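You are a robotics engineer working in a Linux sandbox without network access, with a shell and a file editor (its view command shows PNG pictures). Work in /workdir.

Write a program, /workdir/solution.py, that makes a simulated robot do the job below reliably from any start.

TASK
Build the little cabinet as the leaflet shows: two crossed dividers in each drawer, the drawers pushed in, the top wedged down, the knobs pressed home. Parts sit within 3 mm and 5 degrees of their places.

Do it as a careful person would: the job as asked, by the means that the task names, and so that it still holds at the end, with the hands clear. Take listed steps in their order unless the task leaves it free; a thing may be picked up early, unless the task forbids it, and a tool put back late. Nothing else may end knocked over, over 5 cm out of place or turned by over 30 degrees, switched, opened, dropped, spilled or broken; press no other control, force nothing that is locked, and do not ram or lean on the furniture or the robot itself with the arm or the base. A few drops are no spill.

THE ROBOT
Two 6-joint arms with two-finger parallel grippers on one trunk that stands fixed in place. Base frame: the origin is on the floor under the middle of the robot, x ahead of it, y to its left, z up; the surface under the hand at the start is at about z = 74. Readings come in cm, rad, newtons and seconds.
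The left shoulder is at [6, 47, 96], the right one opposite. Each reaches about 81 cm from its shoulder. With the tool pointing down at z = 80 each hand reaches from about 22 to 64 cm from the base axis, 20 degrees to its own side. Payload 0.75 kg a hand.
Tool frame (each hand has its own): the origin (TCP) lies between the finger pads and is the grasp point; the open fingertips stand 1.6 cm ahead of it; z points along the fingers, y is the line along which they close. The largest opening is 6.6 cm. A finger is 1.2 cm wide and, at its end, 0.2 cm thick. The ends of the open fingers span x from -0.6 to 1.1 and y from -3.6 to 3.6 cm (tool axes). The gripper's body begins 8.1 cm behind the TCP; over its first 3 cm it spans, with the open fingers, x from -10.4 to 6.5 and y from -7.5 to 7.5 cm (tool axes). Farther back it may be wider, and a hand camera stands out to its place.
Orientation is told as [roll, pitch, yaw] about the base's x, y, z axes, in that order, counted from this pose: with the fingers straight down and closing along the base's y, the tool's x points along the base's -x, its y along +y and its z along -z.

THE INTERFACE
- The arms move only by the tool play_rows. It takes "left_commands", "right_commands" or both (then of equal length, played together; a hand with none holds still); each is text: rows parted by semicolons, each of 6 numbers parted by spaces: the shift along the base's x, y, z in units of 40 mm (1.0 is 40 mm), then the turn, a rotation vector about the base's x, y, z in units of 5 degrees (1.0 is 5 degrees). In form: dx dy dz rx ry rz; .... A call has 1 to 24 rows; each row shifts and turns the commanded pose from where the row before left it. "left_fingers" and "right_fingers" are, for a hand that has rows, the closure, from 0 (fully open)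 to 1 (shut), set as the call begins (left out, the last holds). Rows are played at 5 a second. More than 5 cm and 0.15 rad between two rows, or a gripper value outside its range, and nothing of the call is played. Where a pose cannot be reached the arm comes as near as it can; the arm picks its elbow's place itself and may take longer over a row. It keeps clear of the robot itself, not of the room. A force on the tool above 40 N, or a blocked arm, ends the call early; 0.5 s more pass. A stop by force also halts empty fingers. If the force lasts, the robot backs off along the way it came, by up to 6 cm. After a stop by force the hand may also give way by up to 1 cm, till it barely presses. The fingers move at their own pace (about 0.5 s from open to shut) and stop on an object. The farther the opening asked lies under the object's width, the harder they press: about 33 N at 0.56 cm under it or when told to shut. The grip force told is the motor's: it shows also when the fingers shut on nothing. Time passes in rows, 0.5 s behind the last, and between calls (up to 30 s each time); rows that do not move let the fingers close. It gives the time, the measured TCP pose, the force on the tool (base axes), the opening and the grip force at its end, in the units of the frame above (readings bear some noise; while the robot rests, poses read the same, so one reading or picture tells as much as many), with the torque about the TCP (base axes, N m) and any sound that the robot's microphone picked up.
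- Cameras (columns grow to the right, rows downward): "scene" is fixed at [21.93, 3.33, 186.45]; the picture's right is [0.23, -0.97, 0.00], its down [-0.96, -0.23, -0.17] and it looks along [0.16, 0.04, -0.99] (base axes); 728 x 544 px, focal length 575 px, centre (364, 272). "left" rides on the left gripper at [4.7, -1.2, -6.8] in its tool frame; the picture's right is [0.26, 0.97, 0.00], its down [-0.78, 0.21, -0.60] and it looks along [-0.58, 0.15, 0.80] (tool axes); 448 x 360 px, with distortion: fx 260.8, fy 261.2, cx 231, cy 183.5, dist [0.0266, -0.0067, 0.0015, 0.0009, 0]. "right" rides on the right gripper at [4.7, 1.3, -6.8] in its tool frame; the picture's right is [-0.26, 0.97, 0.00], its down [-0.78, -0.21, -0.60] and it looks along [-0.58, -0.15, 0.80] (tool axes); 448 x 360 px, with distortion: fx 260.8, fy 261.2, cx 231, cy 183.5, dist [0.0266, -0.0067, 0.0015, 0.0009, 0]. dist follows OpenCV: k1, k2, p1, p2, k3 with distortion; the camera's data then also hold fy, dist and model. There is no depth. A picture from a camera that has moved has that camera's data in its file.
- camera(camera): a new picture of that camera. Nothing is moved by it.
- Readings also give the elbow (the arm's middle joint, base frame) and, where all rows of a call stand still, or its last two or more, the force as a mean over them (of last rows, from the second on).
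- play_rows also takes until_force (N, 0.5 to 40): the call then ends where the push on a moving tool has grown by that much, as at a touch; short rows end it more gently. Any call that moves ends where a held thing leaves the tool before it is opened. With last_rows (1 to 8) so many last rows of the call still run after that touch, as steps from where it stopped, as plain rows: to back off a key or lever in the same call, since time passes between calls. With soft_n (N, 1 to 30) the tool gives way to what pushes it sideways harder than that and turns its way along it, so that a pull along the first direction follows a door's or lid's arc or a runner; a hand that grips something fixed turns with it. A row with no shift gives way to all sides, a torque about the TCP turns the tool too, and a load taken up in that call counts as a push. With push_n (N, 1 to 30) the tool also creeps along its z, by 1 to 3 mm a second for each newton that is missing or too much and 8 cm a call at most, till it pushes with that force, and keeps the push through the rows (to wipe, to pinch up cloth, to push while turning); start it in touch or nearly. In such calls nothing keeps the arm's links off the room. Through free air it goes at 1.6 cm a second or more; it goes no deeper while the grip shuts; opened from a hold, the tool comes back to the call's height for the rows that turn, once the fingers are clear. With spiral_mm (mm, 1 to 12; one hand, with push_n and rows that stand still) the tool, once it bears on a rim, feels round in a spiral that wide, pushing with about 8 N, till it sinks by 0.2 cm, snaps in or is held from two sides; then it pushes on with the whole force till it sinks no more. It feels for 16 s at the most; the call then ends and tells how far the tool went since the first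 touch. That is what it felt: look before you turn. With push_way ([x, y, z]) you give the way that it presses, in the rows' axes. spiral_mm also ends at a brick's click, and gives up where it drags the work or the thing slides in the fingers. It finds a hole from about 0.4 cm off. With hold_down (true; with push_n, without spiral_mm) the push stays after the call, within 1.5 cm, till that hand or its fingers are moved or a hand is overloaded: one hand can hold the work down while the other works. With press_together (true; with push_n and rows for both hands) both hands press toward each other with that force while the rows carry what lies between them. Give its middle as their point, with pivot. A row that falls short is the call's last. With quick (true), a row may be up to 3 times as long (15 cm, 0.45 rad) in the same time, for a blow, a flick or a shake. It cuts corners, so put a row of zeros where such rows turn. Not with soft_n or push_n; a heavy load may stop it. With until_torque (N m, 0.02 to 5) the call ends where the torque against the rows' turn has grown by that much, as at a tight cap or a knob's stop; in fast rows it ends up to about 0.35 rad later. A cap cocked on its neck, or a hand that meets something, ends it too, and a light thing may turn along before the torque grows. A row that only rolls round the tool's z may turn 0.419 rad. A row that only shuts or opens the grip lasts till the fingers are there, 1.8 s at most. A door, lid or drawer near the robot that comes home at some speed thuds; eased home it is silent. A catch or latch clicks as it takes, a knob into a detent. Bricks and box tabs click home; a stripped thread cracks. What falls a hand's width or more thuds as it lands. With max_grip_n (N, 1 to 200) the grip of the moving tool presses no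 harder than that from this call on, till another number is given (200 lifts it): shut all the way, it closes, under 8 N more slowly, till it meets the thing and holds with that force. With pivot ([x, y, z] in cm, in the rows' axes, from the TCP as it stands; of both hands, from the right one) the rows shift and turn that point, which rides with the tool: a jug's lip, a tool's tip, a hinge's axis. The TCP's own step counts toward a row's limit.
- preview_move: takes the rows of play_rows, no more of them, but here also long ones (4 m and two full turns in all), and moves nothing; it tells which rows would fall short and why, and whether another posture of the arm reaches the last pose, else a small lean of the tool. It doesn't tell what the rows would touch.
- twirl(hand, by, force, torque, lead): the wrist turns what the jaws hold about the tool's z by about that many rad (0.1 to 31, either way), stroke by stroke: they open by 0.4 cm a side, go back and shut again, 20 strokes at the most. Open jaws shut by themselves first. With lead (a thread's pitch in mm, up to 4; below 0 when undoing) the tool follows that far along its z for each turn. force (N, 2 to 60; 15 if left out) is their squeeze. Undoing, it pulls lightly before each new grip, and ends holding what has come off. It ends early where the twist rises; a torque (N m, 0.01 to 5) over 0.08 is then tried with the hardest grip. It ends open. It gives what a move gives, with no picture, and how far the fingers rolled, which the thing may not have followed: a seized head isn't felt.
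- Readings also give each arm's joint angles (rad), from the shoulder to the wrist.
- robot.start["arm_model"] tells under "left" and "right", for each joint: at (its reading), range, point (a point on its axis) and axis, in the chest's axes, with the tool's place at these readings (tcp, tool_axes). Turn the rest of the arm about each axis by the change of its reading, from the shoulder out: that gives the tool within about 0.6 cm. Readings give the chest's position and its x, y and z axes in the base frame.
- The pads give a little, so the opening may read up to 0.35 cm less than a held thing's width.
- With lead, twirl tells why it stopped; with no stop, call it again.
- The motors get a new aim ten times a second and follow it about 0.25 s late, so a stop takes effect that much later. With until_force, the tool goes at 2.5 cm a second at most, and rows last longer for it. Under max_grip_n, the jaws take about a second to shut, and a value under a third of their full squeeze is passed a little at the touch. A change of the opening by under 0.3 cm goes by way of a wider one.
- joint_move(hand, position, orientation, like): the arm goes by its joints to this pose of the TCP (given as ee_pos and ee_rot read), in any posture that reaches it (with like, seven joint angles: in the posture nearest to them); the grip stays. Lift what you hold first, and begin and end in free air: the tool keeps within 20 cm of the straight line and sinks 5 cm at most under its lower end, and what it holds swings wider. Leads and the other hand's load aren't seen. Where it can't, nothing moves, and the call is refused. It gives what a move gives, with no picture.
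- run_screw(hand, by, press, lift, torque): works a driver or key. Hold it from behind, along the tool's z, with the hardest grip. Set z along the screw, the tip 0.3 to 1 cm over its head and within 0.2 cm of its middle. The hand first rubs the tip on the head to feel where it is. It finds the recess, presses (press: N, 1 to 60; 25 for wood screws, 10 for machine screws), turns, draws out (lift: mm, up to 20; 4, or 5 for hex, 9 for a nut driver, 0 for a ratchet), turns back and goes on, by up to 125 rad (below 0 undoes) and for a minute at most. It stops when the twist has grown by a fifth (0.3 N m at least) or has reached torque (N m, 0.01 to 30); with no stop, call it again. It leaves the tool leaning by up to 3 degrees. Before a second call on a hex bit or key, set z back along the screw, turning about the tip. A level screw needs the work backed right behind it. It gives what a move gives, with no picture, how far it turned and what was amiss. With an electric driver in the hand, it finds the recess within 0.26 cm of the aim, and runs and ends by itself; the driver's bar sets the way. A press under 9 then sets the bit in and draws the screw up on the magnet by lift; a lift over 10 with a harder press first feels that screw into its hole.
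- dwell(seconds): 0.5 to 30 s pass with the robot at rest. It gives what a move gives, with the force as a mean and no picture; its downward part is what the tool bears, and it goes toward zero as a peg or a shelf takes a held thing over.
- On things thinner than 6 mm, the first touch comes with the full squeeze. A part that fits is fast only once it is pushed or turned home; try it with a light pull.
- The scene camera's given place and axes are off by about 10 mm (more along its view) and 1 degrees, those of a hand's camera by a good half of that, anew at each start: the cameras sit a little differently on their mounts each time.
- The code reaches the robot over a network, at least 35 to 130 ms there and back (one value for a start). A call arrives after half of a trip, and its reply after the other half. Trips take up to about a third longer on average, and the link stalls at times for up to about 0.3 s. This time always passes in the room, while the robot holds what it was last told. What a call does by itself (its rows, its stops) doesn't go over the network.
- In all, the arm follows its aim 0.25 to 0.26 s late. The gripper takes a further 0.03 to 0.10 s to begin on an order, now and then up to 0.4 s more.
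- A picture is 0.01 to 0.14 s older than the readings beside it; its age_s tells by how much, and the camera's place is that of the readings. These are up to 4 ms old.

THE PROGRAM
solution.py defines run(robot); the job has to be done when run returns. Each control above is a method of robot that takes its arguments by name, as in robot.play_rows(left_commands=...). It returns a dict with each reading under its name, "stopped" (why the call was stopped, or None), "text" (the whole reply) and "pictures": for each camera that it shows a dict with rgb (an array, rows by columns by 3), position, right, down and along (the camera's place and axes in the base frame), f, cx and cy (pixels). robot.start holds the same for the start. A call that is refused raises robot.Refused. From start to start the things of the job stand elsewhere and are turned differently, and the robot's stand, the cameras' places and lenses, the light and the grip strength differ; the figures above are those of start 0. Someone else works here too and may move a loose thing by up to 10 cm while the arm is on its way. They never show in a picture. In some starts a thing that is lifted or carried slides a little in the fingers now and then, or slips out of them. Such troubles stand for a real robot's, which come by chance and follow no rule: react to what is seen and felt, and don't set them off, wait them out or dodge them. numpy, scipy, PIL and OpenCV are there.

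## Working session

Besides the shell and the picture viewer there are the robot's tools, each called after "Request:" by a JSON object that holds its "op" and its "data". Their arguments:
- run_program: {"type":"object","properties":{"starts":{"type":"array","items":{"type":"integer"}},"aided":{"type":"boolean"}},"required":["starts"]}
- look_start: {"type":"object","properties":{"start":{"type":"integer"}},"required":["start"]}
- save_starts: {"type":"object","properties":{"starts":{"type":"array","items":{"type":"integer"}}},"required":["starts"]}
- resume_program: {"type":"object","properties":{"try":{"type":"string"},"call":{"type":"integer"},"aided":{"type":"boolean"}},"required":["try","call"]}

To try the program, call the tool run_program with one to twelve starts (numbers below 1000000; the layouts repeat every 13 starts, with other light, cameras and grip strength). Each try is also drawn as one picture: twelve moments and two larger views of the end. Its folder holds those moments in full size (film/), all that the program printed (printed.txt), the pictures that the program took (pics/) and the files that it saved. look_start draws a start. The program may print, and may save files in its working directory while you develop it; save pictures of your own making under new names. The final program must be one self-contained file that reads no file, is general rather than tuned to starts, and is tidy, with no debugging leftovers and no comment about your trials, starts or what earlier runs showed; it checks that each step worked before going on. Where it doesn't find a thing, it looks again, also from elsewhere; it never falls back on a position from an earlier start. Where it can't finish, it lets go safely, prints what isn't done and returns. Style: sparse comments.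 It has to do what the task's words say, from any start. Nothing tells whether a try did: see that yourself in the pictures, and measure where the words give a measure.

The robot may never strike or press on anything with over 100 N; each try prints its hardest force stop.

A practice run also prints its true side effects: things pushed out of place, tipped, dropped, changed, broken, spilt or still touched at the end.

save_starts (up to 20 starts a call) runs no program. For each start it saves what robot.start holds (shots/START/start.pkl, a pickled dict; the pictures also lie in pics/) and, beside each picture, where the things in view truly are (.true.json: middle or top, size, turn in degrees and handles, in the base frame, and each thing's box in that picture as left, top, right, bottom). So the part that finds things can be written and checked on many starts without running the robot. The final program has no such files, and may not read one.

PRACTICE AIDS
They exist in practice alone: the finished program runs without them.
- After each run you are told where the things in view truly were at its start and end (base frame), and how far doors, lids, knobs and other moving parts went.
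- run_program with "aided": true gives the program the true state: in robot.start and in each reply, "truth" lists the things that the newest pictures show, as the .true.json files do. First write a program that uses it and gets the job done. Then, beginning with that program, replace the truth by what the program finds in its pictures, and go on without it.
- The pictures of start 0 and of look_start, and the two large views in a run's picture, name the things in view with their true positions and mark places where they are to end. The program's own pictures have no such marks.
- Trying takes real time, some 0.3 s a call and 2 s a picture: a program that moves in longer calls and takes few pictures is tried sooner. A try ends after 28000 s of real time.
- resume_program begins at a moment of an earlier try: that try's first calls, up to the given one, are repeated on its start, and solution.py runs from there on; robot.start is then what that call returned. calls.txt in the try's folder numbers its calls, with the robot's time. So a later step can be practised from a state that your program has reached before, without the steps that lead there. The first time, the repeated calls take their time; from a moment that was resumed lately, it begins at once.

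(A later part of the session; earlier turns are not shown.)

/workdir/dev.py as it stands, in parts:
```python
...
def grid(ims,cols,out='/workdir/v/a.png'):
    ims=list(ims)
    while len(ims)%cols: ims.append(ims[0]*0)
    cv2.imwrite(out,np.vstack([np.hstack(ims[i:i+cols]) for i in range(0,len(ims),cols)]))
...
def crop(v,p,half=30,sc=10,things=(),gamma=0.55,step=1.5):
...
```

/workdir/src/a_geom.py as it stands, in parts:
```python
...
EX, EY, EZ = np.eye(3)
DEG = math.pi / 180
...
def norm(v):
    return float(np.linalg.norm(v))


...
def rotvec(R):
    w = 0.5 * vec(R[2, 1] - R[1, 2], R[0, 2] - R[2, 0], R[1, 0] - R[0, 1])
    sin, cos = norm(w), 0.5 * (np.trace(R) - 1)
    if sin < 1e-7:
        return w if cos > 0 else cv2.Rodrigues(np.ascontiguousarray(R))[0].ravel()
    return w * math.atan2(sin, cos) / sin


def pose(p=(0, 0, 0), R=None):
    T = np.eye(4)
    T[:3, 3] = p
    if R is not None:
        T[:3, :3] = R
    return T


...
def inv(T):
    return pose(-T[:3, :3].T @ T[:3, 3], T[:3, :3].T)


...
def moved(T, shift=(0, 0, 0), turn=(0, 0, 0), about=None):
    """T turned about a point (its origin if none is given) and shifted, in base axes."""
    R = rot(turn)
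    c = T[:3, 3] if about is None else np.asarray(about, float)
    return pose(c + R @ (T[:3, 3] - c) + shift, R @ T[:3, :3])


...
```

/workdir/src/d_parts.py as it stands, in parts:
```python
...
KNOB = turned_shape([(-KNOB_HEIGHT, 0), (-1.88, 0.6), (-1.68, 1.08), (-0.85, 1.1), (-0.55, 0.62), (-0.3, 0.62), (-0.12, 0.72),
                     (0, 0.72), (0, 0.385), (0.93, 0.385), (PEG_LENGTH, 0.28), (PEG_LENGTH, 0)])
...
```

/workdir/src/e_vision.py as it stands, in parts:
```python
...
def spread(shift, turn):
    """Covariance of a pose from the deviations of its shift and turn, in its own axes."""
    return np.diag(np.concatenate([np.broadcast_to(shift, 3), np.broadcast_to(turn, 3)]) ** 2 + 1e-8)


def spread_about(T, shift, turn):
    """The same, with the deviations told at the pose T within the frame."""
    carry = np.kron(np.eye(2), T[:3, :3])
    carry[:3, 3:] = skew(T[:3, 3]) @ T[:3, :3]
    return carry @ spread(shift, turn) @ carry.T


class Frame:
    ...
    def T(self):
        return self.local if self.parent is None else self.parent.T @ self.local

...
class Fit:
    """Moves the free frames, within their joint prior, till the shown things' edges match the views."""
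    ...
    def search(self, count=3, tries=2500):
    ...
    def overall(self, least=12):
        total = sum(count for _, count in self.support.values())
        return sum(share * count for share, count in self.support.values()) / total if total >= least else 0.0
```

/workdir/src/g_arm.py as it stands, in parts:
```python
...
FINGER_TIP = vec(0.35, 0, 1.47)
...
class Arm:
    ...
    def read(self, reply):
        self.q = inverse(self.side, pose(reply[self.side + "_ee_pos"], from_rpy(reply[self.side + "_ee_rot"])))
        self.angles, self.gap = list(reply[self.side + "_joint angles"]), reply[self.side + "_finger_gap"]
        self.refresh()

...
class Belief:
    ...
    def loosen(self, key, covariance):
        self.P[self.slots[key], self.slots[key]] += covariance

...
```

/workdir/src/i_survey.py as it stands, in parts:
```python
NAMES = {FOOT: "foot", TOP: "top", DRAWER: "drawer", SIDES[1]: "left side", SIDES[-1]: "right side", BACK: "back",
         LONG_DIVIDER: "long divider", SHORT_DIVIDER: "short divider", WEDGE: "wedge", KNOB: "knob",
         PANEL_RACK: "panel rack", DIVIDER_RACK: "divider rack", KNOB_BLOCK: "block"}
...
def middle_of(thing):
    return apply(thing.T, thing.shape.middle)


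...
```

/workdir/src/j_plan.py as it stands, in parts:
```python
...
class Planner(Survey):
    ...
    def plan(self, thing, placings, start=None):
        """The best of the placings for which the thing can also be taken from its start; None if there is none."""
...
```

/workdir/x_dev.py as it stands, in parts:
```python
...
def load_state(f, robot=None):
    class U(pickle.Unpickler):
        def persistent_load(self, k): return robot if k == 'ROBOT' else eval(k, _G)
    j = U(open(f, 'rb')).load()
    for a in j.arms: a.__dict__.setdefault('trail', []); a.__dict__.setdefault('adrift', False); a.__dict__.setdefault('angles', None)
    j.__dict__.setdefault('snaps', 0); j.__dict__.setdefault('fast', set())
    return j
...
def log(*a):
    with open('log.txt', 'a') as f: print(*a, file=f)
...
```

```bash
cd /workdir; ls runs | tr '\n' ' '; awk '/===== div0l/{p=1} /===== drawer0/{p=0} p' runs/017_start8/log.txt | grep -v "look" | cut -c1-170 | head -90
```

```text
002_start1 003_start0 004_start4 005_start4 006_start10 006_start2 006_start4 007_start15 007_start4 008_start0 008_start2 008_start4 009_start0 009_start2 009_start4 010_start0 010_start1 010_start2 010_start3 010_start4 010_start5 010_start6 011_start10 011_start11 011_start12 011_start7 011_start8 011_start9 012_start2 012_start4 013_start4 014_start4 015_start2 015_start4 015_start8 016_start2 017_start2 017_start8 018_start8 019_start2 020_start2 021_start2 022_start2 023_start2 024_start2 025_start2 026_start2 027_start2 028_start2 029_start2 030_start2 031_start2 032_start2   230 c134  ===== div0l
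  230 c135  GRASP long divider left cost 1.01 lean 0 short 0.0 tip [ 0.  -1.5  1.4] z [ 0.  0. -1.] x [-0.  1.  0.]
  243 c141    closed gap 0.48 grip 32.7
  244 c143     in hand mm [ 0.04  0.08 -0.81] deg [ 0.06 -0.39  0.21] gap 0.48 long divider
  248 c145     in hand mm [-1.01  0.3   0.53] deg [ 0.35 -1.62  0.5 ] gap 0.48 long divider
  254 c151     lag 2.52 (depth 3.05) beside mm [0.9  0.18 0.  ] turn deg [ 0.58 -0.1   0.01] F [-0.7  0.5  4.6] gap 0.48
  255 c152     lag 1.46 (depth 3.05) beside mm [ 0.95 -1.2   0.  ] turn deg [ 0.21  0.06 -0.22] F [-0.9 -0.2  4.6] gap 0.51
  256 c153     lag 0.61 (depth 3.05) beside mm [ 2.2 -1.2  0. ] turn deg [-0.04 -0.22 -0.06] F [-5.2  4.7 24. ] gap 0.48
  256 c154     lag 2.06 (depth 3.05) beside mm [1.15 0.48 0.  ] turn deg [10.37  0.06 -1.35] F [-5.2  4.7 24. ] gap 0.48
  259 c156     lag 2.29 (depth 3.05) beside mm [2.31 0.92 0.  ] turn deg [ 4.98 -0.08  0.04] F [ 0.6 -0.7  0.8] gap 0.48
  261 c158     lag 2.51 (depth 3.05) beside mm [2.73 0.62 0.  ] turn deg [ 6.1  -1.01  0.11] F [-0.3 -1.   5.2] gap 0.48
  263 c161     lag 2.34 (depth 3.05) beside mm [2.54 0.65 0.  ] turn deg [ 4.36  0.63 -0.24] F [-3.5  0.3  7.6] gap 0.49
  266 c163     lag 2.76 (depth 3.05) beside mm [1.2  2.34 0.  ] turn deg [8.69 1.09 0.28] F [-3.1  2.6  4.7] gap 0.48
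  267 c164  RECOVER False the long divider sticks [0.48, 1.6]
  276 c170     in hand SLID mm [ 1.01  0.2  -2.86] deg [-0.07 37.12  0.2 ] gap 0.48 long divider
  280 c175     lag 2.83 (depth 3.05) beside mm [0.86 0.01 0.  ] turn deg [1.98 0.23 0.14] F [-1.  -0.1  5.3] gap 0.48
  285 c180     lag 2.86 (depth 3.05) beside mm [ 0.18 -0.45  0.  ] turn deg [ 2.5  -0.01  0.16] F [-1.4 -0.2  5. ] gap 0.48
  288 c184     lag 2.90 (depth 3.05) beside mm [0.13 0.17 0.  ] turn deg [ 2.44 -0.02  0.55] F [-2.8  0.2  4.9] gap 0.48
  292 c188     lag 2.96 (depth 3.05) beside mm [0.07 0.46 0.  ] turn deg [ 2.81 -0.26 -0.08] F [-1.5  0.   5.8] gap 0.48
  296 c193     lag 2.47 (depth 3.05) beside mm [-0.12 -1.12  0.  ] turn deg [ 0.07 -0.08 -0.16] F [-2.3  0.3  1.8] gap 0.48
  298 c194     lag 1.34 (depth 3.05) beside mm [ 0.66 -1.06  0.  ] turn deg [ 0.04 -0.02 -0.14] F [-1.5  0.8  1.7] gap 0.48
  299 c195     lag -0.10 (depth 3.05) beside mm [ 0.64 -1.02  0.  ] turn deg [ 0.07 -0.18  0.15] F [-1.4  2.   3.5] gap 0.48
  303 c199  ===== div0s
  303 c200  GRASP short divider left cost 0.87 lean 0 short 0.0 tip [ 0.  -1.8  1.4] z [ 0.  0. -1.] x [-0.  1.  0.]
  314 c205    closed gap 0.49 grip 33.1
  315 c207     in hand mm [-1.64  0.15 -0.37] deg [ 0.14 -1.06  0.09] gap 0.49 short divider
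  321 c209     in hand SLID mm [-1.32  0.38  2.22] deg [ 0.13 -3.19  0.33] gap 0.49 short divider
  325 c214     lag 2.71 (depth 3.05) beside mm [-0.9  -0.27  0.  ] turn deg [-0.96  0.42 -0.07] F [-2.8  2.1 10.6] gap 0.49
  327 c215     lag 1.75 (depth 3.05) beside mm [-1.43 -2.72  0.  ] turn deg [-0.33  0.32  0.3 ] F [-1.4  3.1  6.3] gap 0.47
  328 c216     lag 1.09 (depth 3.05) beside mm [-1.93 -4.12  0.  ] turn deg [-0.53  0.52  0.23] F [-4.7  7.6 29.2] gap 0.47
  328 c217     lag 2.20 (depth 3.05) beside mm [-1.08 -1.61  0.  ] turn deg [7.64 0.88 0.18] F [-4.7  7.6 29.2] gap 0.47
  330 c219     lag 2.06 (depth 3.05) beside mm [-1.1  -1.78  0.  ] turn deg [ 5.74  1.73 -0.14] F [ 0.8 -1.   4.4] gap 0.49
  332 c221     lag 2.30 (depth 3.05) beside mm [-0.7  -1.27  0.  ] turn deg [ 7.5   0.   -0.65] F [-3.2  4.4  9.1] gap 0.49
  335 c224     lag 2.38 (depth 3.05) beside mm [-1.17  0.05  0.  ] turn deg [ 6.79  2.28 -0.25] F [ 1.8 -3.   1.6] gap 0.49
  337 c227     lag 2.49 (depth 3.05) beside mm [-0.78 -0.48  0.  ] turn deg [ 6.8   0.92 -0.6 ] F [-5.5  4.7 11.1] gap 0.49
  340 c228  RECOVER False the short divider sticks [0.49, 1.6]
  342 c232     in hand SLID mm [-0.93  0.29 -3.17] deg [ 0.82 36.27  0.5 ] gap 0.49 short divider
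  348 c240     lag 3.73 (depth 3.05) beside mm [-0.55  4.81  0.  ] turn deg [-0.04 -0.15  3.11] F [-0.3 -1.5  1.2] gap 0.49
  354 c246     lag 3.52 (depth 3.05) beside mm [1.74 1.77 0.  ] turn deg [ 0.52 -0.37  0.41] F [0.3 0.9 1.8] gap 0.49
  360 c252     lag 3.52 (depth 3.05) beside mm [2.86 3.4  0.  ] turn deg [ 1.06 -0.6   0.37] F [-1.2 -0.1  1.6] gap 0.49
  365 c258     lag 3.61 (depth 3.05) beside mm [2.25 2.67 0.  ] turn deg [ 0.84 -0.51  0.12] F [-0.3  0.5  1.1] gap 0.49
  371 c264     lag 3.52 (depth 3.05) beside mm [2.75 3.57 0.  ] turn deg [ 1.06 -0.79  0.12] F [-0.7  1.6  1.4] gap 0.49
  377 c270     lag 3.61 (depth 3.05) beside mm [3.74 3.77 0.  ] turn deg [ 1.07 -0.93  0.16] F [ 0.5 -0.6  0.8] gap 0.49
  383 c276     lag 3.63 (depth 3.05) beside mm [3.61 4.89 0.  ] turn deg [ 1.52 -1.16 -0.21] F [ 0.2 -1.2  1. ] gap 0.49
  389 c282     lag 3.46 (depth 3.05) beside mm [4.68 4.55 0.  ] turn deg [ 1.33 -1.32  0.06] F [-0.6  1.2  1.5] gap 0.49
  390 c283     lag 5.17 (depth 3.05) beside mm [8.99 9.49 0.  ] turn deg [ 2.71 -2.62 -0.05] F [ 0.1  1.3 -2.7] gap 0.49
  392 c284  RECOVER True the short divider does not enter [0.49, 1.6]
  406 c288     in hand SLID mm [-0.21  0.47 -2.21] deg [ 0.56 33.85  0.06] gap 0.49 short divider
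  414 c297     lag 1.99 (depth 1.50) beside mm [-13.01   4.5    0.  ] turn deg [1.17 3.36 0.34] F [ 1.2 -0.1  1.2] gap 0.49
  420 c304     lag 1.81 (depth 1.50) beside mm [-12.59   5.01   0.  ] turn deg [1.5  3.37 0.53] F [-0.2  0.2  1.2] gap 0.49
  426 c310     lag 1.71 (depth 1.50) beside mm [-10.83   5.88   0.  ] turn deg [1.85 3.13 0.93] F [-0.2  0.3  1.2] gap 0.49
  432 c316     lag 1.53 (depth 1.50) beside mm [-12.31   5.72   0.  ] turn deg [1.55 3.14 0.58] F [ 0.3 -0.8  1.6] gap 0.49
  438 c322     lag 1.41 (depth 1.50) beside mm [-10.1    6.95   0.  ] turn deg [2.02 2.94 0.65] F [ 0.8 -0.3  1.5] gap 0.49
  444 c328     lag 1.15 (depth 1.50) beside mm [-10.02   7.42   0.  ] turn deg [2.11 3.13 1.12] F [ 0.8 -0.1  2.1] gap 0.49
  445 c329     lag 0.81 (depth 1.50) beside mm [-11.29   9.82   0.  ] turn deg [1.72 3.17 0.76] F [-7.6  6.8 27.7] gap 0.5
  445 c330     lag 0.82 (depth 1.50) beside mm [-11.87   9.63   0.  ] turn deg [0.23 3.52 0.27] F [-7.6  6.8 27.7] gap 0.5
  448 c332     lag 0.79 (depth 1.50) beside mm [-14.03   8.3    0.  ] turn deg [-0.1   3.46  1.31] F [-6.   5.2 25.7] gap 0.5
  450 c334     lag 0.76 (depth 1.50) beside mm [-13.08   8.79   0.  ] turn deg [-0.51  2.84  0.85] F [-4.3  3.1 23.6] gap 0.47
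  452 c336     lag 0.79 (depth 1.50) beside mm [-11.71   8.56   0.  ] turn deg [-0.4   3.37  1.78] F [-0.5  4.2 11.8] gap 0.47
  454 c338     lag 0.75 (depth 1.50) beside mm [-10.98   8.2    0.  ] turn deg [-0.63  2.31  1.01] F [ 0.   1.3 17.1] gap 0.47
  456 c339  RECOVER False the short divider sticks [0.47, 1.6]
  467 c344     in hand SLID mm [-2.11  0.62 -2.03] deg [ 1.29 22.04  0.73] gap 0.47 short divider
  473 c352     lag 2.45 (depth 3.05) beside mm [ 1.05 10.32  0.  ] turn deg [ 2.85 -0.73 -1.34] F [ 0.  -0.7  3.4] gap 0.47
  474 c353     lag 2.09 (depth 3.05) beside mm [ 0.88 10.58  0.  ] turn deg [ 2.74 -0.6  -0.8 ] F [-6.6  5.7 25.4] gap 0.47
  474 c354     lag 2.60 (depth 3.05) beside mm [ 1.08 11.78  0.  ] turn deg [ 7.46 -0.31 -1.33] F [-6.6  5.7 25.4] gap 0.47
  477 c357     lag 2.74 (depth 3.05) beside mm [ 1.26 12.98  0.  ] turn deg [ 8.36 -1.59 -0.17] F [-1.7  3.2 15. ] gap 0.47
  479 c360     lag 2.78 (depth 3.05) beside mm [ 2.58 14.2   0.  ] turn deg [ 5.42 -1.59 -0.7 ] F [ 1.4 -2.8 -1.8] gap 0.47
  481 c363     lag 3.05 (depth 3.05) beside mm [ 5.13 14.27  0.  ] turn deg [ 4.41 -1.67  0.17] F [ 1.2 -1.3 -1.5] gap 0.47
  484 c366     lag 3.29 (depth 3.05) beside mm [11.34 16.43  0.  ] turn deg [ 5.6  -2.13  1.2 ] F [-1.6  2.1  1.2] gap 0.47
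  486 c367  RECOVER True the short divider sticks [0.47, 1.6]
Traceback (most recent call last):
  File "solution.py", line 2132, in step
    r = f(*a) if name == 'begin' else self.attempt(f, *a); print(name, '%.0f' % (self.t - t), end='; '); self.checkpoint(name); return True
                                      ~~~~~~~~~~~~^^^^^^^
  File "solution.py", line 1922, in attempt
    self.recover(count % 2 == 0)
    ~~~~~~~~~~~~^^^^^^^^^^^^^^^^
  File "solution.py", line 2124, in recover
    if self.nrec > self.maxrec: raise RuntimeError('too many')
                                ^^^^^^^^^^^^^^^^^^^^^^^^^^^^^^
RuntimeError: too many
```

```bash
cd /workdir; awk '/===== div0l/{p=1} /===== drawer0/{p=0} p' runs/017_start2/log.txt | grep -v "look" | cut -c1-170 | head -60
```

```text
  216 c133  ===== div0l
  216 c134  GRASP long divider left cost 0.91 lean 0 short 0.0 tip [0.  1.5 1.4] z [ 0.  0. -1.] x [ 0. -1.  0.]
  224 c139    closed gap 0.49 grip 30.6
  225 c141     in hand mm [-0.97  0.12  0.44] deg [-0.49 -0.68  0.13] gap 0.49 long divider
  235 c144     in hand mm [-0.52  0.27  0.69] deg [-0.18 -0.57  0.12] gap 0.49 long divider
  242 c151     lag 2.26 (depth 3.05) beside mm [-0.    0.97  0.  ] turn deg [ 0.08 -0.17  0.05] F [-1.1 -0.2  1. ] gap 0.49
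  243 c152     lag 1.15 (depth 3.05) beside mm [-0.26  1.31  0.  ] turn deg [-0.14  0.1  -0.25] F [-0.3 -0.8  1.7] gap 0.49
  244 c153     lag -0.05 (depth 3.05) beside mm [0.04 0.97 0.  ] turn deg [-0.25  0.04 -0.13] F [0.8 0.  2. ] gap 0.49
  248 c157  ===== div0s
  248 c158  GRASP short divider left cost 0.82 lean 0 short 0.0 tip [ 0.  -1.8  1.4] z [ 0.  0. -1.] x [-0.  1.  0.]
  262 c164    closed gap 0.52 grip 31.0
  264 c166     in hand mm [-0.33 -0.02 -0.08] deg [-0.1   0.35  0.06] gap 0.52 short divider
  271 c169     in hand mm [-0.55  0.18  1.44] deg [-0.14 -2.47  0.45] gap 0.52 short divider
  278 c176     lag 2.40 (depth 3.05) beside mm [ 0.37 -0.12  0.  ] turn deg [ 0.6   0.08 -0.36] F [0.7 0.3 3. ] gap 0.52
  279 c177     lag 1.20 (depth 3.05) beside mm [-0.04 -0.04  0.  ] turn deg [-0.11 -0.25 -0.31] F [-0.3 -0.6  1.3] gap 0.52
  280 c178     lag -0.11 (depth 3.05) beside mm [-0.31  0.24  0.  ] turn deg [ 0.07 -0.12 -0.43] F [ 0.2 -0.6  1.6] gap 0.52
  284 c182  ===== div1l
  284 c183  GRASP long divider left cost 0.76 lean 0 short 0.0 tip [0.  1.5 1.4] z [ 0.  0. -1.] x [ 0. -1.  0.]
  295 c188    closed gap 0.48 grip 30.8
  296 c190     in hand mm [-0.88  0.07  1.13] deg [ 0.01 -0.12  0.04] gap 0.48 long divider
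  306 c193     in hand mm [-0.57  0.17  1.64] deg [ 0.07 -0.02  0.23] gap 0.48 long divider
  312 c199     lag 2.44 (depth 3.05) beside mm [0.26 0.5  0.  ] turn deg [ 0.16  0.1  -0.11] F [-1.  -0.4  0.7] gap 0.48
  313 c200     lag 1.39 (depth 3.05) beside mm [-0.83  0.69  0.  ] turn deg [ 0.13  0.07 -0.21] F [ 0.5 -0.2  1.9] gap 0.48
  315 c201     lag -0.09 (depth 3.05) beside mm [-0.69  0.56  0.  ] turn deg [ 0.13  0.19 -0.09] F [-0.2  0.   0.4] gap 0.48
  319 c205  ===== div1s
  319 c206  GRASP short divider left cost 0.75 lean 0 short 0.0 tip [ 0.  -1.8  1.4] z [ 0.  0. -1.] x [-0.  1.  0.]
  332 c212    closed gap 0.49 grip 30.6
  334 c214     in hand mm [ 0.05  0.21 -0.07] deg [ 0.02 -1.21  0.28] gap 0.49 short divider
  340 c216     in hand SLID mm [-0.4   0.35  1.91] deg [ 0.09 -2.92  0.62] gap 0.49 short divider
  346 c223     lag 2.48 (depth 3.05) beside mm [0.52 0.43 0.  ] turn deg [ 0.34 -0.03 -0.17] F [-1.1  0.7  2. ] gap 0.49
  348 c224     lag 1.29 (depth 3.05) beside mm [0.59 0.58 0.  ] turn deg [ 0.19 -0.01 -0.18] F [ 0.3 -0.4  1.5] gap 0.49
  349 c225     lag -0.15 (depth 3.05) beside mm [0.39 0.33 0.  ] turn deg [ 0.19 -0.06 -0.18] F [ 0.3 -0.6  1.7] gap 0.49
  353 c229  ===== div2l
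  353 c230  GRASP long divider left cost 1.03 lean 0 short 0.0 tip [0.  1.5 1.4] z [ 0.  0. -1.] x [ 0. -1.  0.]
  362 c235    closed gap 0.5 grip 31.0
  364 c237     in hand mm [-1.58 -0.1   0.02] deg [-0.5   0.71  0.02] gap 0.5 long divider
  373 c240     in hand mm [ 0.38 -0.01  1.2 ] deg [-0.66 -2.52 -0.14] gap 0.5 long divider
  378 c246     lag 2.32 (depth 3.05) beside mm [-0.53 -0.18  0.  ] turn deg [-0.17 -0.2   0.14] F [-0.5 -0.7  1. ] gap 0.5
  380 c247     lag 1.15 (depth 3.05) beside mm [-0.21  0.24  0.  ] turn deg [0.07 0.03 0.09] F [-7.2  1.6  0.7] gap 0.5
  381 c248     lag -0.08 (depth 3.05) beside mm [-1.02  0.51  0.  ] turn deg [ 0.07 -0.09 -0.07] F [-3.5  1.8  3. ] gap 0.5
  385 c252  ===== div2s
  385 c253  GRASP short divider left cost 0.99 lean 0 short 0.0 tip [0.  1.8 1.4] z [ 0.  0. -1.] x [-0.  1.  0.]
  392 c258    closed gap 0.5 grip 31.0
  394 c260     in hand mm [-0.72  0.1  -0.09] deg [-0.19  0.66  0.08] gap 0.5 short divider
  399 c262     in hand mm [-0.78  0.13  0.8 ] deg [-0.55 -0.73 -0.34] gap 0.5 short divider
  406 c269     lag 2.28 (depth 3.05) beside mm [0.48 0.22 0.  ] turn deg [ 0.32  0.02 -0.25] F [-2.8  0.9  1.3] gap 0.5
  407 c270     lag 1.22 (depth 3.05) beside mm [ 0.09 -0.17  0.  ] turn deg [-0.15  0.14  0.04] F [1.3 0.3 1.4] gap 0.5
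  408 c271     lag -0.08 (depth 3.05) beside mm [ 0.17 -0.56  0.  ] turn deg [-0.38  0.13 -0.01] F [ 0.  -0.5  1.9] gap 0.5
```

```bash
cd /workdir; cat > t21.py <<'E'
exec(open('/workdir/dev.py').read())
import re
for d in sys.argv[1:]:
    L=open(d+'/log.txt').read().splitlines()
    for a,b in zip(L,L[1:]):
        if 'in hand' in b and ' look ' in a:
            n=int(re.search(r'look (\d+)',a).group(1))
            try: j=load_state(f'{d}/k{n:03d}.pkl')
            except Exception as e: print('x',e);break
            arm=[x for x in j.arms if x.camera is j.views[0].frame][0];t=arm.held
            nominal=inv(arm.plan.grip.T)
            t.local=nominal
            tight=spread_about(inv(t.local)@pose(FINGER_TIP),(0.1,0.04,0.1),(0.015,0.012,0.015))
            f0=Fit(j.views,[t],j.things,[t],tight,4).search(1,300)
            def off():
                D=t.local@arm.plan.grip.T@pose(FINGER_TIP);return '%5.1f %5.1f %5.1fdeg'%(10*(D[0,3]-FINGER_TIP[0]),10*(D[2,3]-FINGER_TIP[2]),rotvec(D[:3,:3])[1]/DEG)
            o0=off();res=[]
            down=arm.tool.T[2,:3]*(-1,0,-1)
            for drop,turn in itertools.product((0,0.6,1.2,1.8),(0,-0.17,0.17,-0.5,0.5)):
                t.local=moved(nominal,drop*down,turn*EY,FINGER_TIP)
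                prior=spread_about(inv(t.local)@pose(FINGER_TIP),(0.25,0.04,0.25),(0.015,0.06,0.015))
                f=Fit(j.views,[t],j.things,[t],prior,4).search(1,500)
                res.append((f.score,f.overall(),off(),f.support.get(t,(0,0))[1]))
            r=max(res)
            print(d[5:],n,'%-14s'%t.name,'tight %5.1f %.2f n%3d'%(f0.score,f0.overall(),f0.support.get(t,(0,0))[1]),o0,'| loose %5.1f %.2f %s n%3d'%r,'| ratio %.2f'%(r[0]/max(f0.score,1)))
E
python3 t21.py runs/017_start2 runs/032_start2 runs/030_start2 runs/020_start2 > v/o1.txt & python3 t21.py runs/017_start8 runs/015_start4 runs/015_start8 > v/o2.txt; wait; cat v/o1.txt v/o2.txt
```

```text
017_start2 15 foot           tight  94.2 0.81 n168  -0.0   0.2   0.1deg | loose  94.4 0.81  -0.0   0.2   0.1deg n168 | ratio 1.00
017_start2 16 foot           tight  89.0 0.78 n168   0.0   0.2   0.1deg | loose  88.7 0.78   0.0   0.2   0.1deg n167 | ratio 1.00
017_start2 20 left side      tight 153.7 0.80 n282  -0.5   0.7   0.2deg | loose 154.3 0.80  -0.6   0.8   0.2deg n281 | ratio 1.00
017_start2 21 left side      tight 146.2 0.77 n280  -0.4   0.5   0.3deg | loose 147.7 0.78  -0.5   0.6   0.3deg n280 | ratio 1.01
017_start2 28 right side     tight 210.8 0.77 n408   0.2   0.7   0.2deg | loose 210.1 0.77   0.1   0.8   0.2deg n407 | ratio 1.00
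017_start2 29 right side     tight 193.7 0.73 n408   0.1   0.7   0.2deg | loose 192.9 0.72   0.1   0.8   0.3deg n408 | ratio 1.00
017_start2 35 back           tight  39.8 0.87 n 64   0.0  -0.0   0.4deg | loose  39.6 0.89   0.2   0.1   0.5deg n 62 | ratio 0.99
017_start2 36 back           tight  35.3 0.80 n 64   0.1   0.0   0.3deg | loose  37.7 0.86   0.3   0.2   0.6deg n 62 | ratio 1.07
017_start2 46 long divider   tight  56.4 0.71 n124  -0.5   0.1   0.0deg | loose  54.6 0.72  -0.9   0.4  -0.6deg n116 | ratio 0.97
017_start2 47 long divider   tight  50.2 0.68 n116  -0.1   0.0  -0.1deg | loose  53.3 0.69   0.8  -0.5   8.3deg n121 | ratio 1.06
017_start2 53 short divider  tight  53.1 0.74 n109  -0.1  -0.1   0.0deg | loose  53.1 0.74  -0.2  -0.1   0.3deg n108 | ratio 1.00
017_start2 54 short divider  tight  53.1 0.74 n109  -0.0   0.2  -0.1deg | loose  54.5 0.79   0.1   0.8  -5.8deg n104 | ratio 1.03
017_start2 60 long divider   tight  53.0 0.68 n124  -0.4   0.2   0.0deg | loose  49.0 0.70  -1.5   3.1   0.1deg n111 | ratio 0.92
017_start2 61 long divider   tight  37.8 0.57 n118  -0.0   0.2   0.0deg | loose  35.8 0.58  -1.0   3.1   0.4deg n111 | ratio 0.95
017_start2 69 short divider  tight  42.9 0.69 n 98   0.0  -0.0  -0.0deg | loose  47.0 0.78  -0.7   1.7  -5.3deg n 96 | ratio 1.10
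017_start2 70 short divider  tight  52.6 0.79 n 98  -0.2   0.3  -0.1deg | loose  59.3 0.91  -0.2   2.1  -5.1deg n 94 | ratio 1.13
017_start2 78 long divider   tight  58.5 0.72 n125  -0.5  -0.0   0.1deg | loose  53.9 0.70  -0.7   0.2  -0.1deg n120 | ratio 0.92
017_start2 79 long divider   tight  40.2 0.59 n122   0.6   0.6  -0.2deg | loose  48.4 0.75  -2.6   5.6  -6.2deg n110 | ratio 1.20
017_start2 87 short divider  tight  35.1 0.80 n 65  -0.7  -0.2   0.3deg | loose  33.0 0.82  -0.7  -0.1   0.7deg n 58 | ratio 0.94
017_start2 88 short divider  tight  32.0 0.74 n 66  -0.4   0.1  -0.2deg | loose  33.5 0.79  -0.7   0.5  -0.8deg n 63 | ratio 1.05
017_start2 94 drawer         tight  94.1 0.71 n206  -0.2  -0.0  -0.0deg | loose  96.4 0.72  -0.2  -0.0  -0.1deg n206 | ratio 1.02
017_start2 95 drawer         tight 112.2 0.79 n207  -0.2   0.0  -0.2deg | loose 110.6 0.78  -0.2   0.1  -0.2deg n208 | ratio 0.99
017_start2 104 drawer         tight  91.3 0.72 n197   0.3   1.4  -0.7deg | loose  94.3 0.74   0.2   1.6  -1.1deg n195 | ratio 1.03
017_start2 105 drawer         tight 107.0 0.79 n202   0.3   1.3  -0.6deg | loose 108.0 0.80   0.1   1.6  -1.0deg n201 | ratio 1.01
017_start2 114 drawer         tight  94.4 0.71 n207   0.1   0.8  -0.5deg | loose  97.7 0.74  -0.0   1.1  -1.3deg n205 | ratio 1.04
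017_start2 115 drawer         tight 107.4 0.77 n208  -0.1   0.8  -0.2deg | loose 107.2 0.77  -0.2   0.9  -0.3deg n206 | ratio 1.00
017_start2 122 top            tight 158.6 0.75 n319  -1.0   0.2  -0.4deg | loose 158.5 0.75  -1.0   0.2  -0.4deg n319 | ratio 1.00
017_start2 123 top            tight 164.7 0.77 n321  -1.1   0.2  -0.4deg | loose 165.2 0.77  -1.1   0.2  -0.4deg n321 | ratio 1.00
032_start2 505 knob           tight  16.8 0.74 n 37   1.6  -0.4  -0.1deg | loose  23.3 0.88   2.0  -1.2  -0.0deg n 38 | ratio 1.39
032_start2 506 knob           tight  20.9 0.84 n 38   1.6  -0.5  -0.1deg | loose  25.9 0.94   2.0  -1.1   0.0deg n 38 | ratio 1.24
032_start2 523 knob           tight  18.9 0.76 n 38  -0.0  -1.1  -0.1deg | loose  23.2 0.89   0.3  -1.8  -0.0deg n 37 | ratio 1.23
032_start2 524 knob           tight  19.3 0.77 n 38  -0.1  -1.1  -0.1deg | loose  23.9 0.90   0.3  -1.8   0.1deg n 37 | ratio 1.24
032_start2 541 knob           tight  15.6 0.53 n 59  -1.0  -0.9   0.0deg | loose  19.9 0.59  -0.2  -2.2  -2.9deg n 61 | ratio 1.28
032_start2 542 knob           tight  12.5 0.48 n 59  -1.1  -0.7   0.0deg | loose  23.2 0.65  -0.1  -2.3  -2.8deg n 61 | ratio 1.85
032_start2 557 knob           tight   9.2 0.43 n 60  -1.5  -0.8  -0.0deg | loose  19.5 0.60  -1.3  -1.1  -3.9deg n 60 | ratio 2.13
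030_start2 509 wedge          tight  37.6 0.87 n 62  -1.0  -0.7  -0.1deg | loose  38.9 0.88  -1.1  -0.8  -0.7deg n 62 | ratio 1.03
030_start2 510 wedge          tight  38.8 0.89 n 62  -1.0  -0.8  -0.1deg | loose  39.0 0.88  -1.1  -0.8  -0.6deg n 62 | ratio 1.01
030_start2 513 wedge          tight  45.2 0.73 n 95   0.4   0.0   0.0deg | loose  45.5 0.73   0.5  -0.0   0.2deg n 96 | ratio 1.01
030_start2 514 wedge          tight  57.7 0.86 n 96   0.6  -0.2   0.1deg | loose  58.0 0.86   0.6  -0.2   0.0deg n 95 | ratio 1.00
020_start2 505 wedge          tight  20.2 0.51 n 95   2.6   0.3  -0.2deg | loose  47.6 0.76   5.0  -3.5   5.5deg n101 | ratio 2.35
020_start2 507 wedge          tight  52.7 0.82 n 93  -0.2  -0.0  -0.4deg | loose  54.5 0.83  -0.4   0.1  -1.1deg n 94 | ratio 1.03
020_start2 508 wedge          tight  42.6 0.73 n 90  -0.0  -0.0  -0.4deg | loose  49.9 0.81  -0.4   0.3  -1.6deg n 90 | ratio 1.17
017_start8 15 foot           tight 109.7 0.82 n193  -0.8   0.7   0.0deg | loose 107.7 0.83  -0.9   0.7  -0.0deg n188 | ratio 0.98
017_start8 16 foot           tight 103.8 0.78 n196  -0.7   0.6   0.1deg | loose 105.4 0.79  -0.8   0.7   0.0deg n197 | ratio 1.02
017_start8 20 left side      tight 143.1 0.78 n273   0.2   0.9   0.1deg | loose 143.4 0.78  -0.0   1.4   0.1deg n271 | ratio 1.00
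017_start8 21 left side      tight 139.0 0.77 n271   0.2   0.9   0.2deg | loose 142.2 0.77   0.1   1.1   0.2deg n273 | ratio 1.02
017_start8 28 right side     tight 219.0 0.74 n449   0.4   0.5   0.4deg | loose 218.4 0.74   0.4   0.6   0.5deg n448 | ratio 1.00
017_start8 29 right side     tight 219.8 0.74 n448   0.4   0.6   0.5deg | loose 222.3 0.75   0.4   0.6   0.5deg n449 | ratio 1.01
017_start8 36 back           tight  97.1 0.82 n172  -0.4   0.4   0.1deg | loose 100.7 0.86  -1.1   2.6   0.1deg n169 | ratio 1.04
017_start8 37 back           tight  81.5 0.72 n173  -0.2   0.3   0.2deg | loose  83.7 0.79  -1.2   4.6  -2.7deg n164 | ratio 1.03
017_start8 44 long divider   tight  51.6 0.71 n113  -0.0  -0.1  -0.0deg | loose  53.5 0.74  -0.7   2.0  -0.2deg n113 | ratio 1.04
017_start8 45 long divider   tight  49.0 0.68 n114  -0.1  -0.2   0.0deg | loose  54.5 0.76  -0.9   2.8  -0.2deg n112 | ratio 1.11
017_start8 58 long divider   tight   6.4 0.31 n124  -0.5   0.2   0.0deg | loose  68.8 0.83   0.8  -2.7  37.0deg n125 | ratio 10.75
017_start8 68 short divider  tight  37.1 0.67 n 88  -0.1  -0.1  -0.0deg | loose  44.8 0.75  -1.2  -1.1  -6.3deg n 92 | ratio 1.21
017_start8 69 short divider  tight  39.0 0.68 n 91   0.1   0.4  -0.1deg | loose  50.5 0.85  -0.4   0.7  -7.5deg n 86 | ratio 1.29
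017_start8 84 short divider  tight  -5.0 0.20 n 95  -0.6  -0.6   0.0deg | loose  63.9 0.74  -1.1  -3.2  36.1deg n138 | ratio 63.86
017_start8 97 short divider  tight   0.0 0.25 n101  -0.0   0.2   0.0deg | loose  62.1 0.73  -0.7  -2.2  33.2deg n133 | ratio 62.07
017_start8 118 short divider  tight   6.3 0.32 n 96  -0.2   0.1  -0.1deg | loose  50.2 0.69  -0.5  -3.8  25.2deg n119 | ratio 8.00Traceback (most recent call last):
  File "/workdir/t21.py", line 11, in <module>
    nominal=inv(arm.plan.grip.T)
                ^^^^^^^^
AttributeError: 'Arm' object has no attribute 'plan'
```

```bash
cd /workdir; cat > t22.py <<'E'
exec(open('/workdir/dev.py').read())
ims=[]
for d,n in (('017_start2',70),('017_start8',69),('017_start2',79)):
    j=load_state(f'runs/{d}/k{n:03d}.pkl');arm=j.left;t=arm.held;v=j.views[0]
    t.local=inv(arm.plan.grip.T)
    ims.append(crop(v,middle_of(t),110,2,(),1));ims.append(crop(v,middle_of(t),110,2,[t],1,3))
grid(ims[::2]+ims[1::2],3)
E
python3 t22.py
```

```text
(no output)
```

View /workdir/v/a.png

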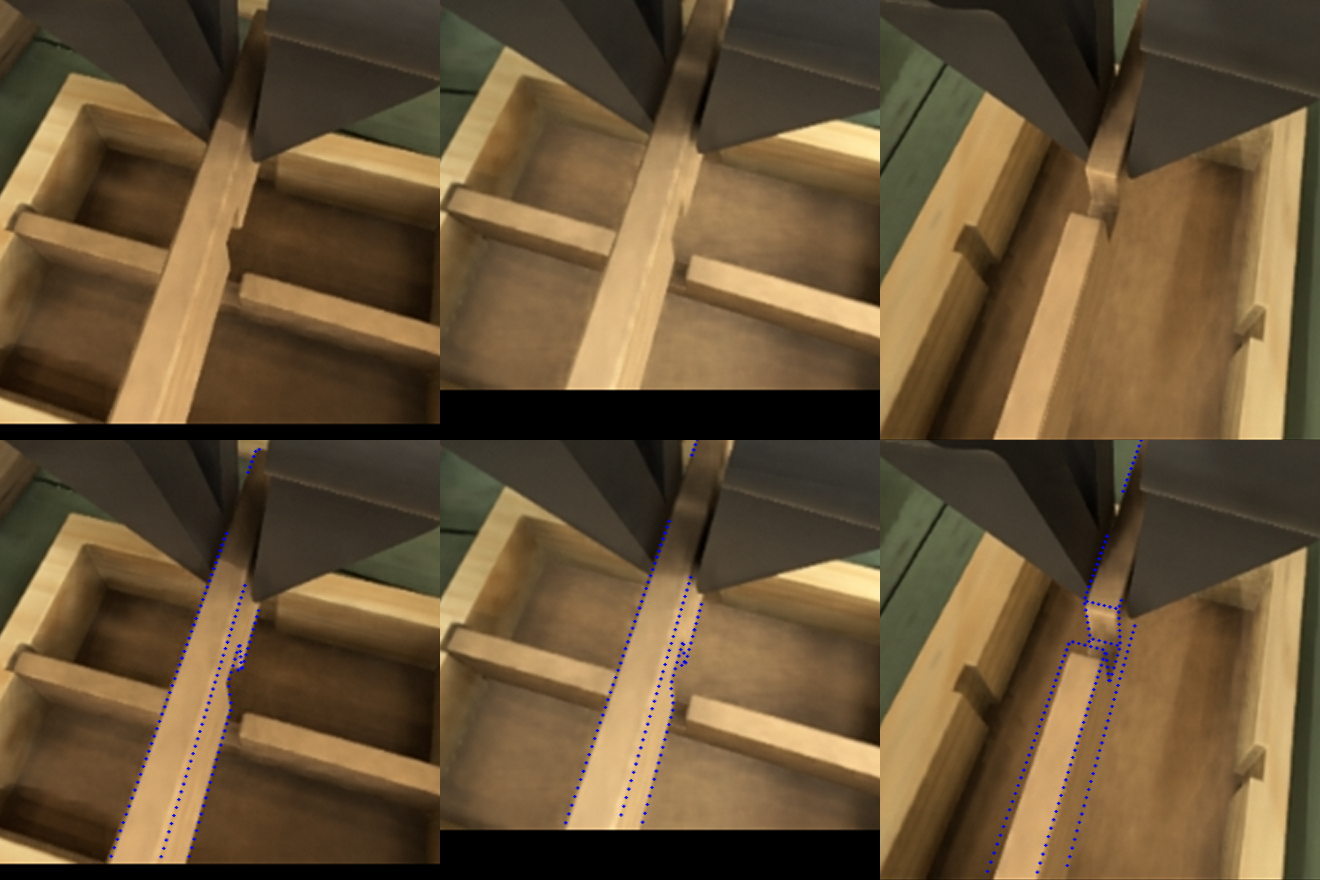

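```bash
cd /workdir; cat > t23.py <<'E'
exec(open('/workdir/dev.py').read())
import copy
def bevelled(shape,b,mode):
    s=copy.copy(shape);s.ends=shape.ends.copy()
    inward=-(shape.normals.sum(1))*shape.convex[:,None]
    s.ends=s.ends+inward[:,None]*b
    s.faces=shape.faces.copy();s.faces[...,3]+=b
    return s
cases=[('017_start2',n) for n in (46,47,53,54,60,61,69,70,78,79,87,88)]+[('017_start8',n) for n in (44,45,68,69,36,37)]
for d,n in cases[int(sys.argv[1])::2]:
    j=load_state(f'runs/{d}/k{n:03d}.pkl');arm=[x for x in j.arms if x.camera is j.views[0].frame][0];t=arm.held;sh=t.shape
    out=''
    for b in (0,0.015,0.03,0.045):
        t.shape=bevelled(sh,b,0)
        t.local=inv(arm.plan.grip.T)
        prior=spread_about(inv(t.local)@pose(FINGER_TIP),(0.25,0.04,0.25),(0.015,0.06,0.015))
        f=Fit(j.views,[t],j.things,[t],prior,4).search(3,1500)
        D=t.local@arm.plan.grip.T@pose(FINGER_TIP);out+=' | %.2f %5.1f %5.1f %5.1fd'%(f.overall(),10*(D[0,3]-FINGER_TIP[0]),10*(D[2,3]-FINGER_TIP[2]),rotvec(D[:3,:3])[1]/DEG)
    print(d,n,t.name[:5],out)
E
python3 t23.py 0 > v/o1.txt & python3 t23.py 1 > v/o2.txt; wait; cat v/o1.txt v/o2.txt
```

```text
017_start2 46 long   | 0.71  -0.9   0.3  -0.6d | 0.78  -0.9   0.4  -0.3d | 0.85  -0.5  -0.3   0.6d | 0.81  -0.2  -1.0   1.3d
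017_start2 53 short  | 0.74  -0.2  -0.1   0.3d | 0.77  -0.3   0.1   0.2d | 0.83  -0.6  -0.5   1.1d | 0.79  -0.5  -1.2   2.6d
017_start2 60 long   | 0.68  -0.7   0.6  -0.2d | 0.80  -0.8   0.9  -0.0d | 0.87  -0.4   0.2   1.2d | 0.83   0.1  -0.9   2.0d
017_start2 69 short  | 0.71   0.0   0.0  -0.9d | 0.81  -0.0  -0.2   0.1d | 0.85  -0.1  -1.0   1.1d | 0.78   0.0  -1.7   2.4d
017_start2 78 long   | 0.70  -0.7   0.2  -0.1d | 0.78  -0.8   0.4   0.2d | 0.85  -0.5  -0.1   1.1d | 0.80   0.0  -1.2   1.9d
017_start2 87 short  | 0.82  -0.7  -0.1   0.6d | 0.95  -0.5  -0.4   0.8d | 0.92   0.0  -1.3   0.8d | 0.75   0.3  -1.8   0.9d
017_start8 44 long   | 0.71   0.0  -0.5  -0.1d | 0.77   0.2  -0.8   0.4d | 0.78   0.4  -1.4   1.1d | 0.73   0.7  -2.2   1.7d
017_start8 68 short  | 0.73  -1.3  -0.8  -0.9d | 0.81  -1.3  -0.9   0.4d | 0.80  -1.1  -1.7   1.6d | 0.71  -1.1  -2.1   2.5d
017_start8 36 back  | 0.84  -0.7   1.1   0.3d | 0.90   0.9  -0.5  -0.3d | 0.87   2.2  -2.3  -0.3d | 0.73   2.9  -3.3  -0.4d
017_start2 47 long   | 0.69  -0.3   0.2  -0.5d | 0.80  -0.4   0.6   0.1d | 0.88   0.1  -0.5   0.9d | 0.84   0.8  -1.7   1.9d
017_start2 54 short  | 0.77  -0.5   1.1  -2.0d | 0.86  -0.3   0.2  -0.7d | 0.81  -0.0  -0.8   0.7d | 0.84  -0.8   0.0  -0.4d
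017_start2 61 long   | 0.55  -0.1   0.7   0.1d | 0.65  -0.5   0.8   0.1d | 0.76  -0.1  -0.1   0.7d | 0.71   1.0  -1.3   2.6d
017_start2 70 short  | 0.86  -0.2   1.0  -1.9d | 0.93  -0.0  -0.1  -0.5d | 0.87   0.3  -1.3   1.1d | 0.82  -0.6  -0.3  -0.3d
017_start2 79 long   | 0.62   0.3   1.6  -2.4d | 0.70  -0.2   1.6  -3.1d | 0.82   0.1   0.7  -2.3d | 0.78   1.2  -0.4  -0.3d
017_start2 88 short  | 0.79  -0.7   0.5  -0.8d | 0.81  -0.4   0.1  -0.6d | 0.78   0.0  -0.5  -0.6d | 0.76   0.2  -0.7  -0.5d
017_start8 45 long   | 0.70  -0.6   0.0  -1.2d | 0.81   0.1  -0.5   0.3d | 0.78   0.8  -1.6   1.7d | 0.67   0.4  -1.6  -0.8d
017_start8 69 short  | 0.82  -0.8   1.5  -2.3d | 0.86  -1.4  -0.8  -1.5d | 0.85  -1.0  -1.7  -0.2d | 0.71  -0.4   0.1  -0.2d
017_start8 37 back  | 0.73  -0.9   0.5   0.7d | 0.83   0.8   0.6  -0.4d | 0.83   1.8  -0.9  -0.3d | 0.82   2.0  -2.9   0.6d
```

```bash
cd /workdir; cat > t24.py <<'E'
exec(open('/workdir/dev.py').read())
d=sys.argv[1]
shapes=[s for s in NAMES if s not in (KNOB,)]
orig={s:(s.ends.copy(),s.faces.copy()) for s in shapes}
R=collections.defaultdict(lambda:np.zeros((4,2)))
for f in sorted(glob.glob(d+'/k*.pkl'))[12:int(sys.argv[2]):2]:
    for k,b in enumerate((0,0.012,0.024,0.036)):
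        for s in shapes:
            s.ends=orig[s][0]-(s.normals.sum(1)*s.convex[:,None])[:,None]*b;s.faces=orig[s][1].copy();s.faces[...,3]+=b
        j=load_state(f)
        if j.views[0].frame is j.scene_camera: break
        for t in j.things:
            j.belief.loosen(t,spread(0.04,0.004))
        fit=j.fit(j.views,near=True)
        for t,(sh,c) in fit.support.items():
            if norm(middle_of(t)-j.views[0].frame.place)<22: R[t.name][k]+=(sh*c,c)
for n,v in R.items(): print(d,'%-14s'%n,(v[:,0]/v[:,1]).round(3),int(v[0,1]))
E
python3 t24.py runs/017_start2 200 > v/o1.txt & python3 t24.py runs/017_start8 70 > v/o2.txt; python3 t24.py runs/030_start2 70 >> v/o2.txt; wait; cat v/o1.txt v/o2.txt
```

```text
runs/017_start2 drawer         [0.77 0.81 0.77 0.69] 5813
runs/017_start2 foot           [0.78 0.72 0.69 0.69] 403
runs/017_start2 left side      [0.74 0.76 0.76 0.73] 1174
runs/017_start2 right side     [0.77 0.78 0.75 0.72] 1604
runs/017_start2 back           [0.76 0.78 0.77 0.75] 399
runs/017_start2 divider rack   [0.91 0.91 0.9  0.88] 242
runs/017_start2 long divider   [0.77 0.82 0.79 0.67] 2036
runs/017_start2 short divider  [0.82 0.86 0.81 0.69] 1567
runs/017_start2 top            [0.8  0.8  0.77 0.74] 859
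runs/017_start2 panel rack     [0.84 0.87 0.88 0.89] 91
runs/017_start2 block          [0.59 0.58 0.5  0.47] 23
runs/017_start8 foot           [0.81 0.71 0.64 0.61] 298
runs/017_start8 drawer         [0.73 0.76 0.73 0.65] 2578
runs/017_start8 left side      [0.77 0.79 0.79 0.74] 846
runs/017_start8 right side     [0.73 0.75 0.73 0.68] 1584
runs/017_start8 top            [0.91 0.82 0.75 0.72] 86
runs/017_start8 back           [0.82 0.89 0.87 0.81] 353
runs/017_start8 divider rack   [0.98 0.97 0.96 0.95] 60
runs/017_start8 long divider   [0.69 0.68 0.64 0.58] 1093
runs/017_start8 short divider  [0.88 0.9  0.84 0.69] 222
runs/030_start2 foot           [0.63 0.76 0.79 0.8 ] 42
runs/030_start2 wedge          [0.76 0.75 0.71 0.73] 240
runs/030_start2 top            [0.77 0.79 0.8  0.81] 413
runs/030_start2 right side     [0.92 0.93 0.88 0.81] 137
```

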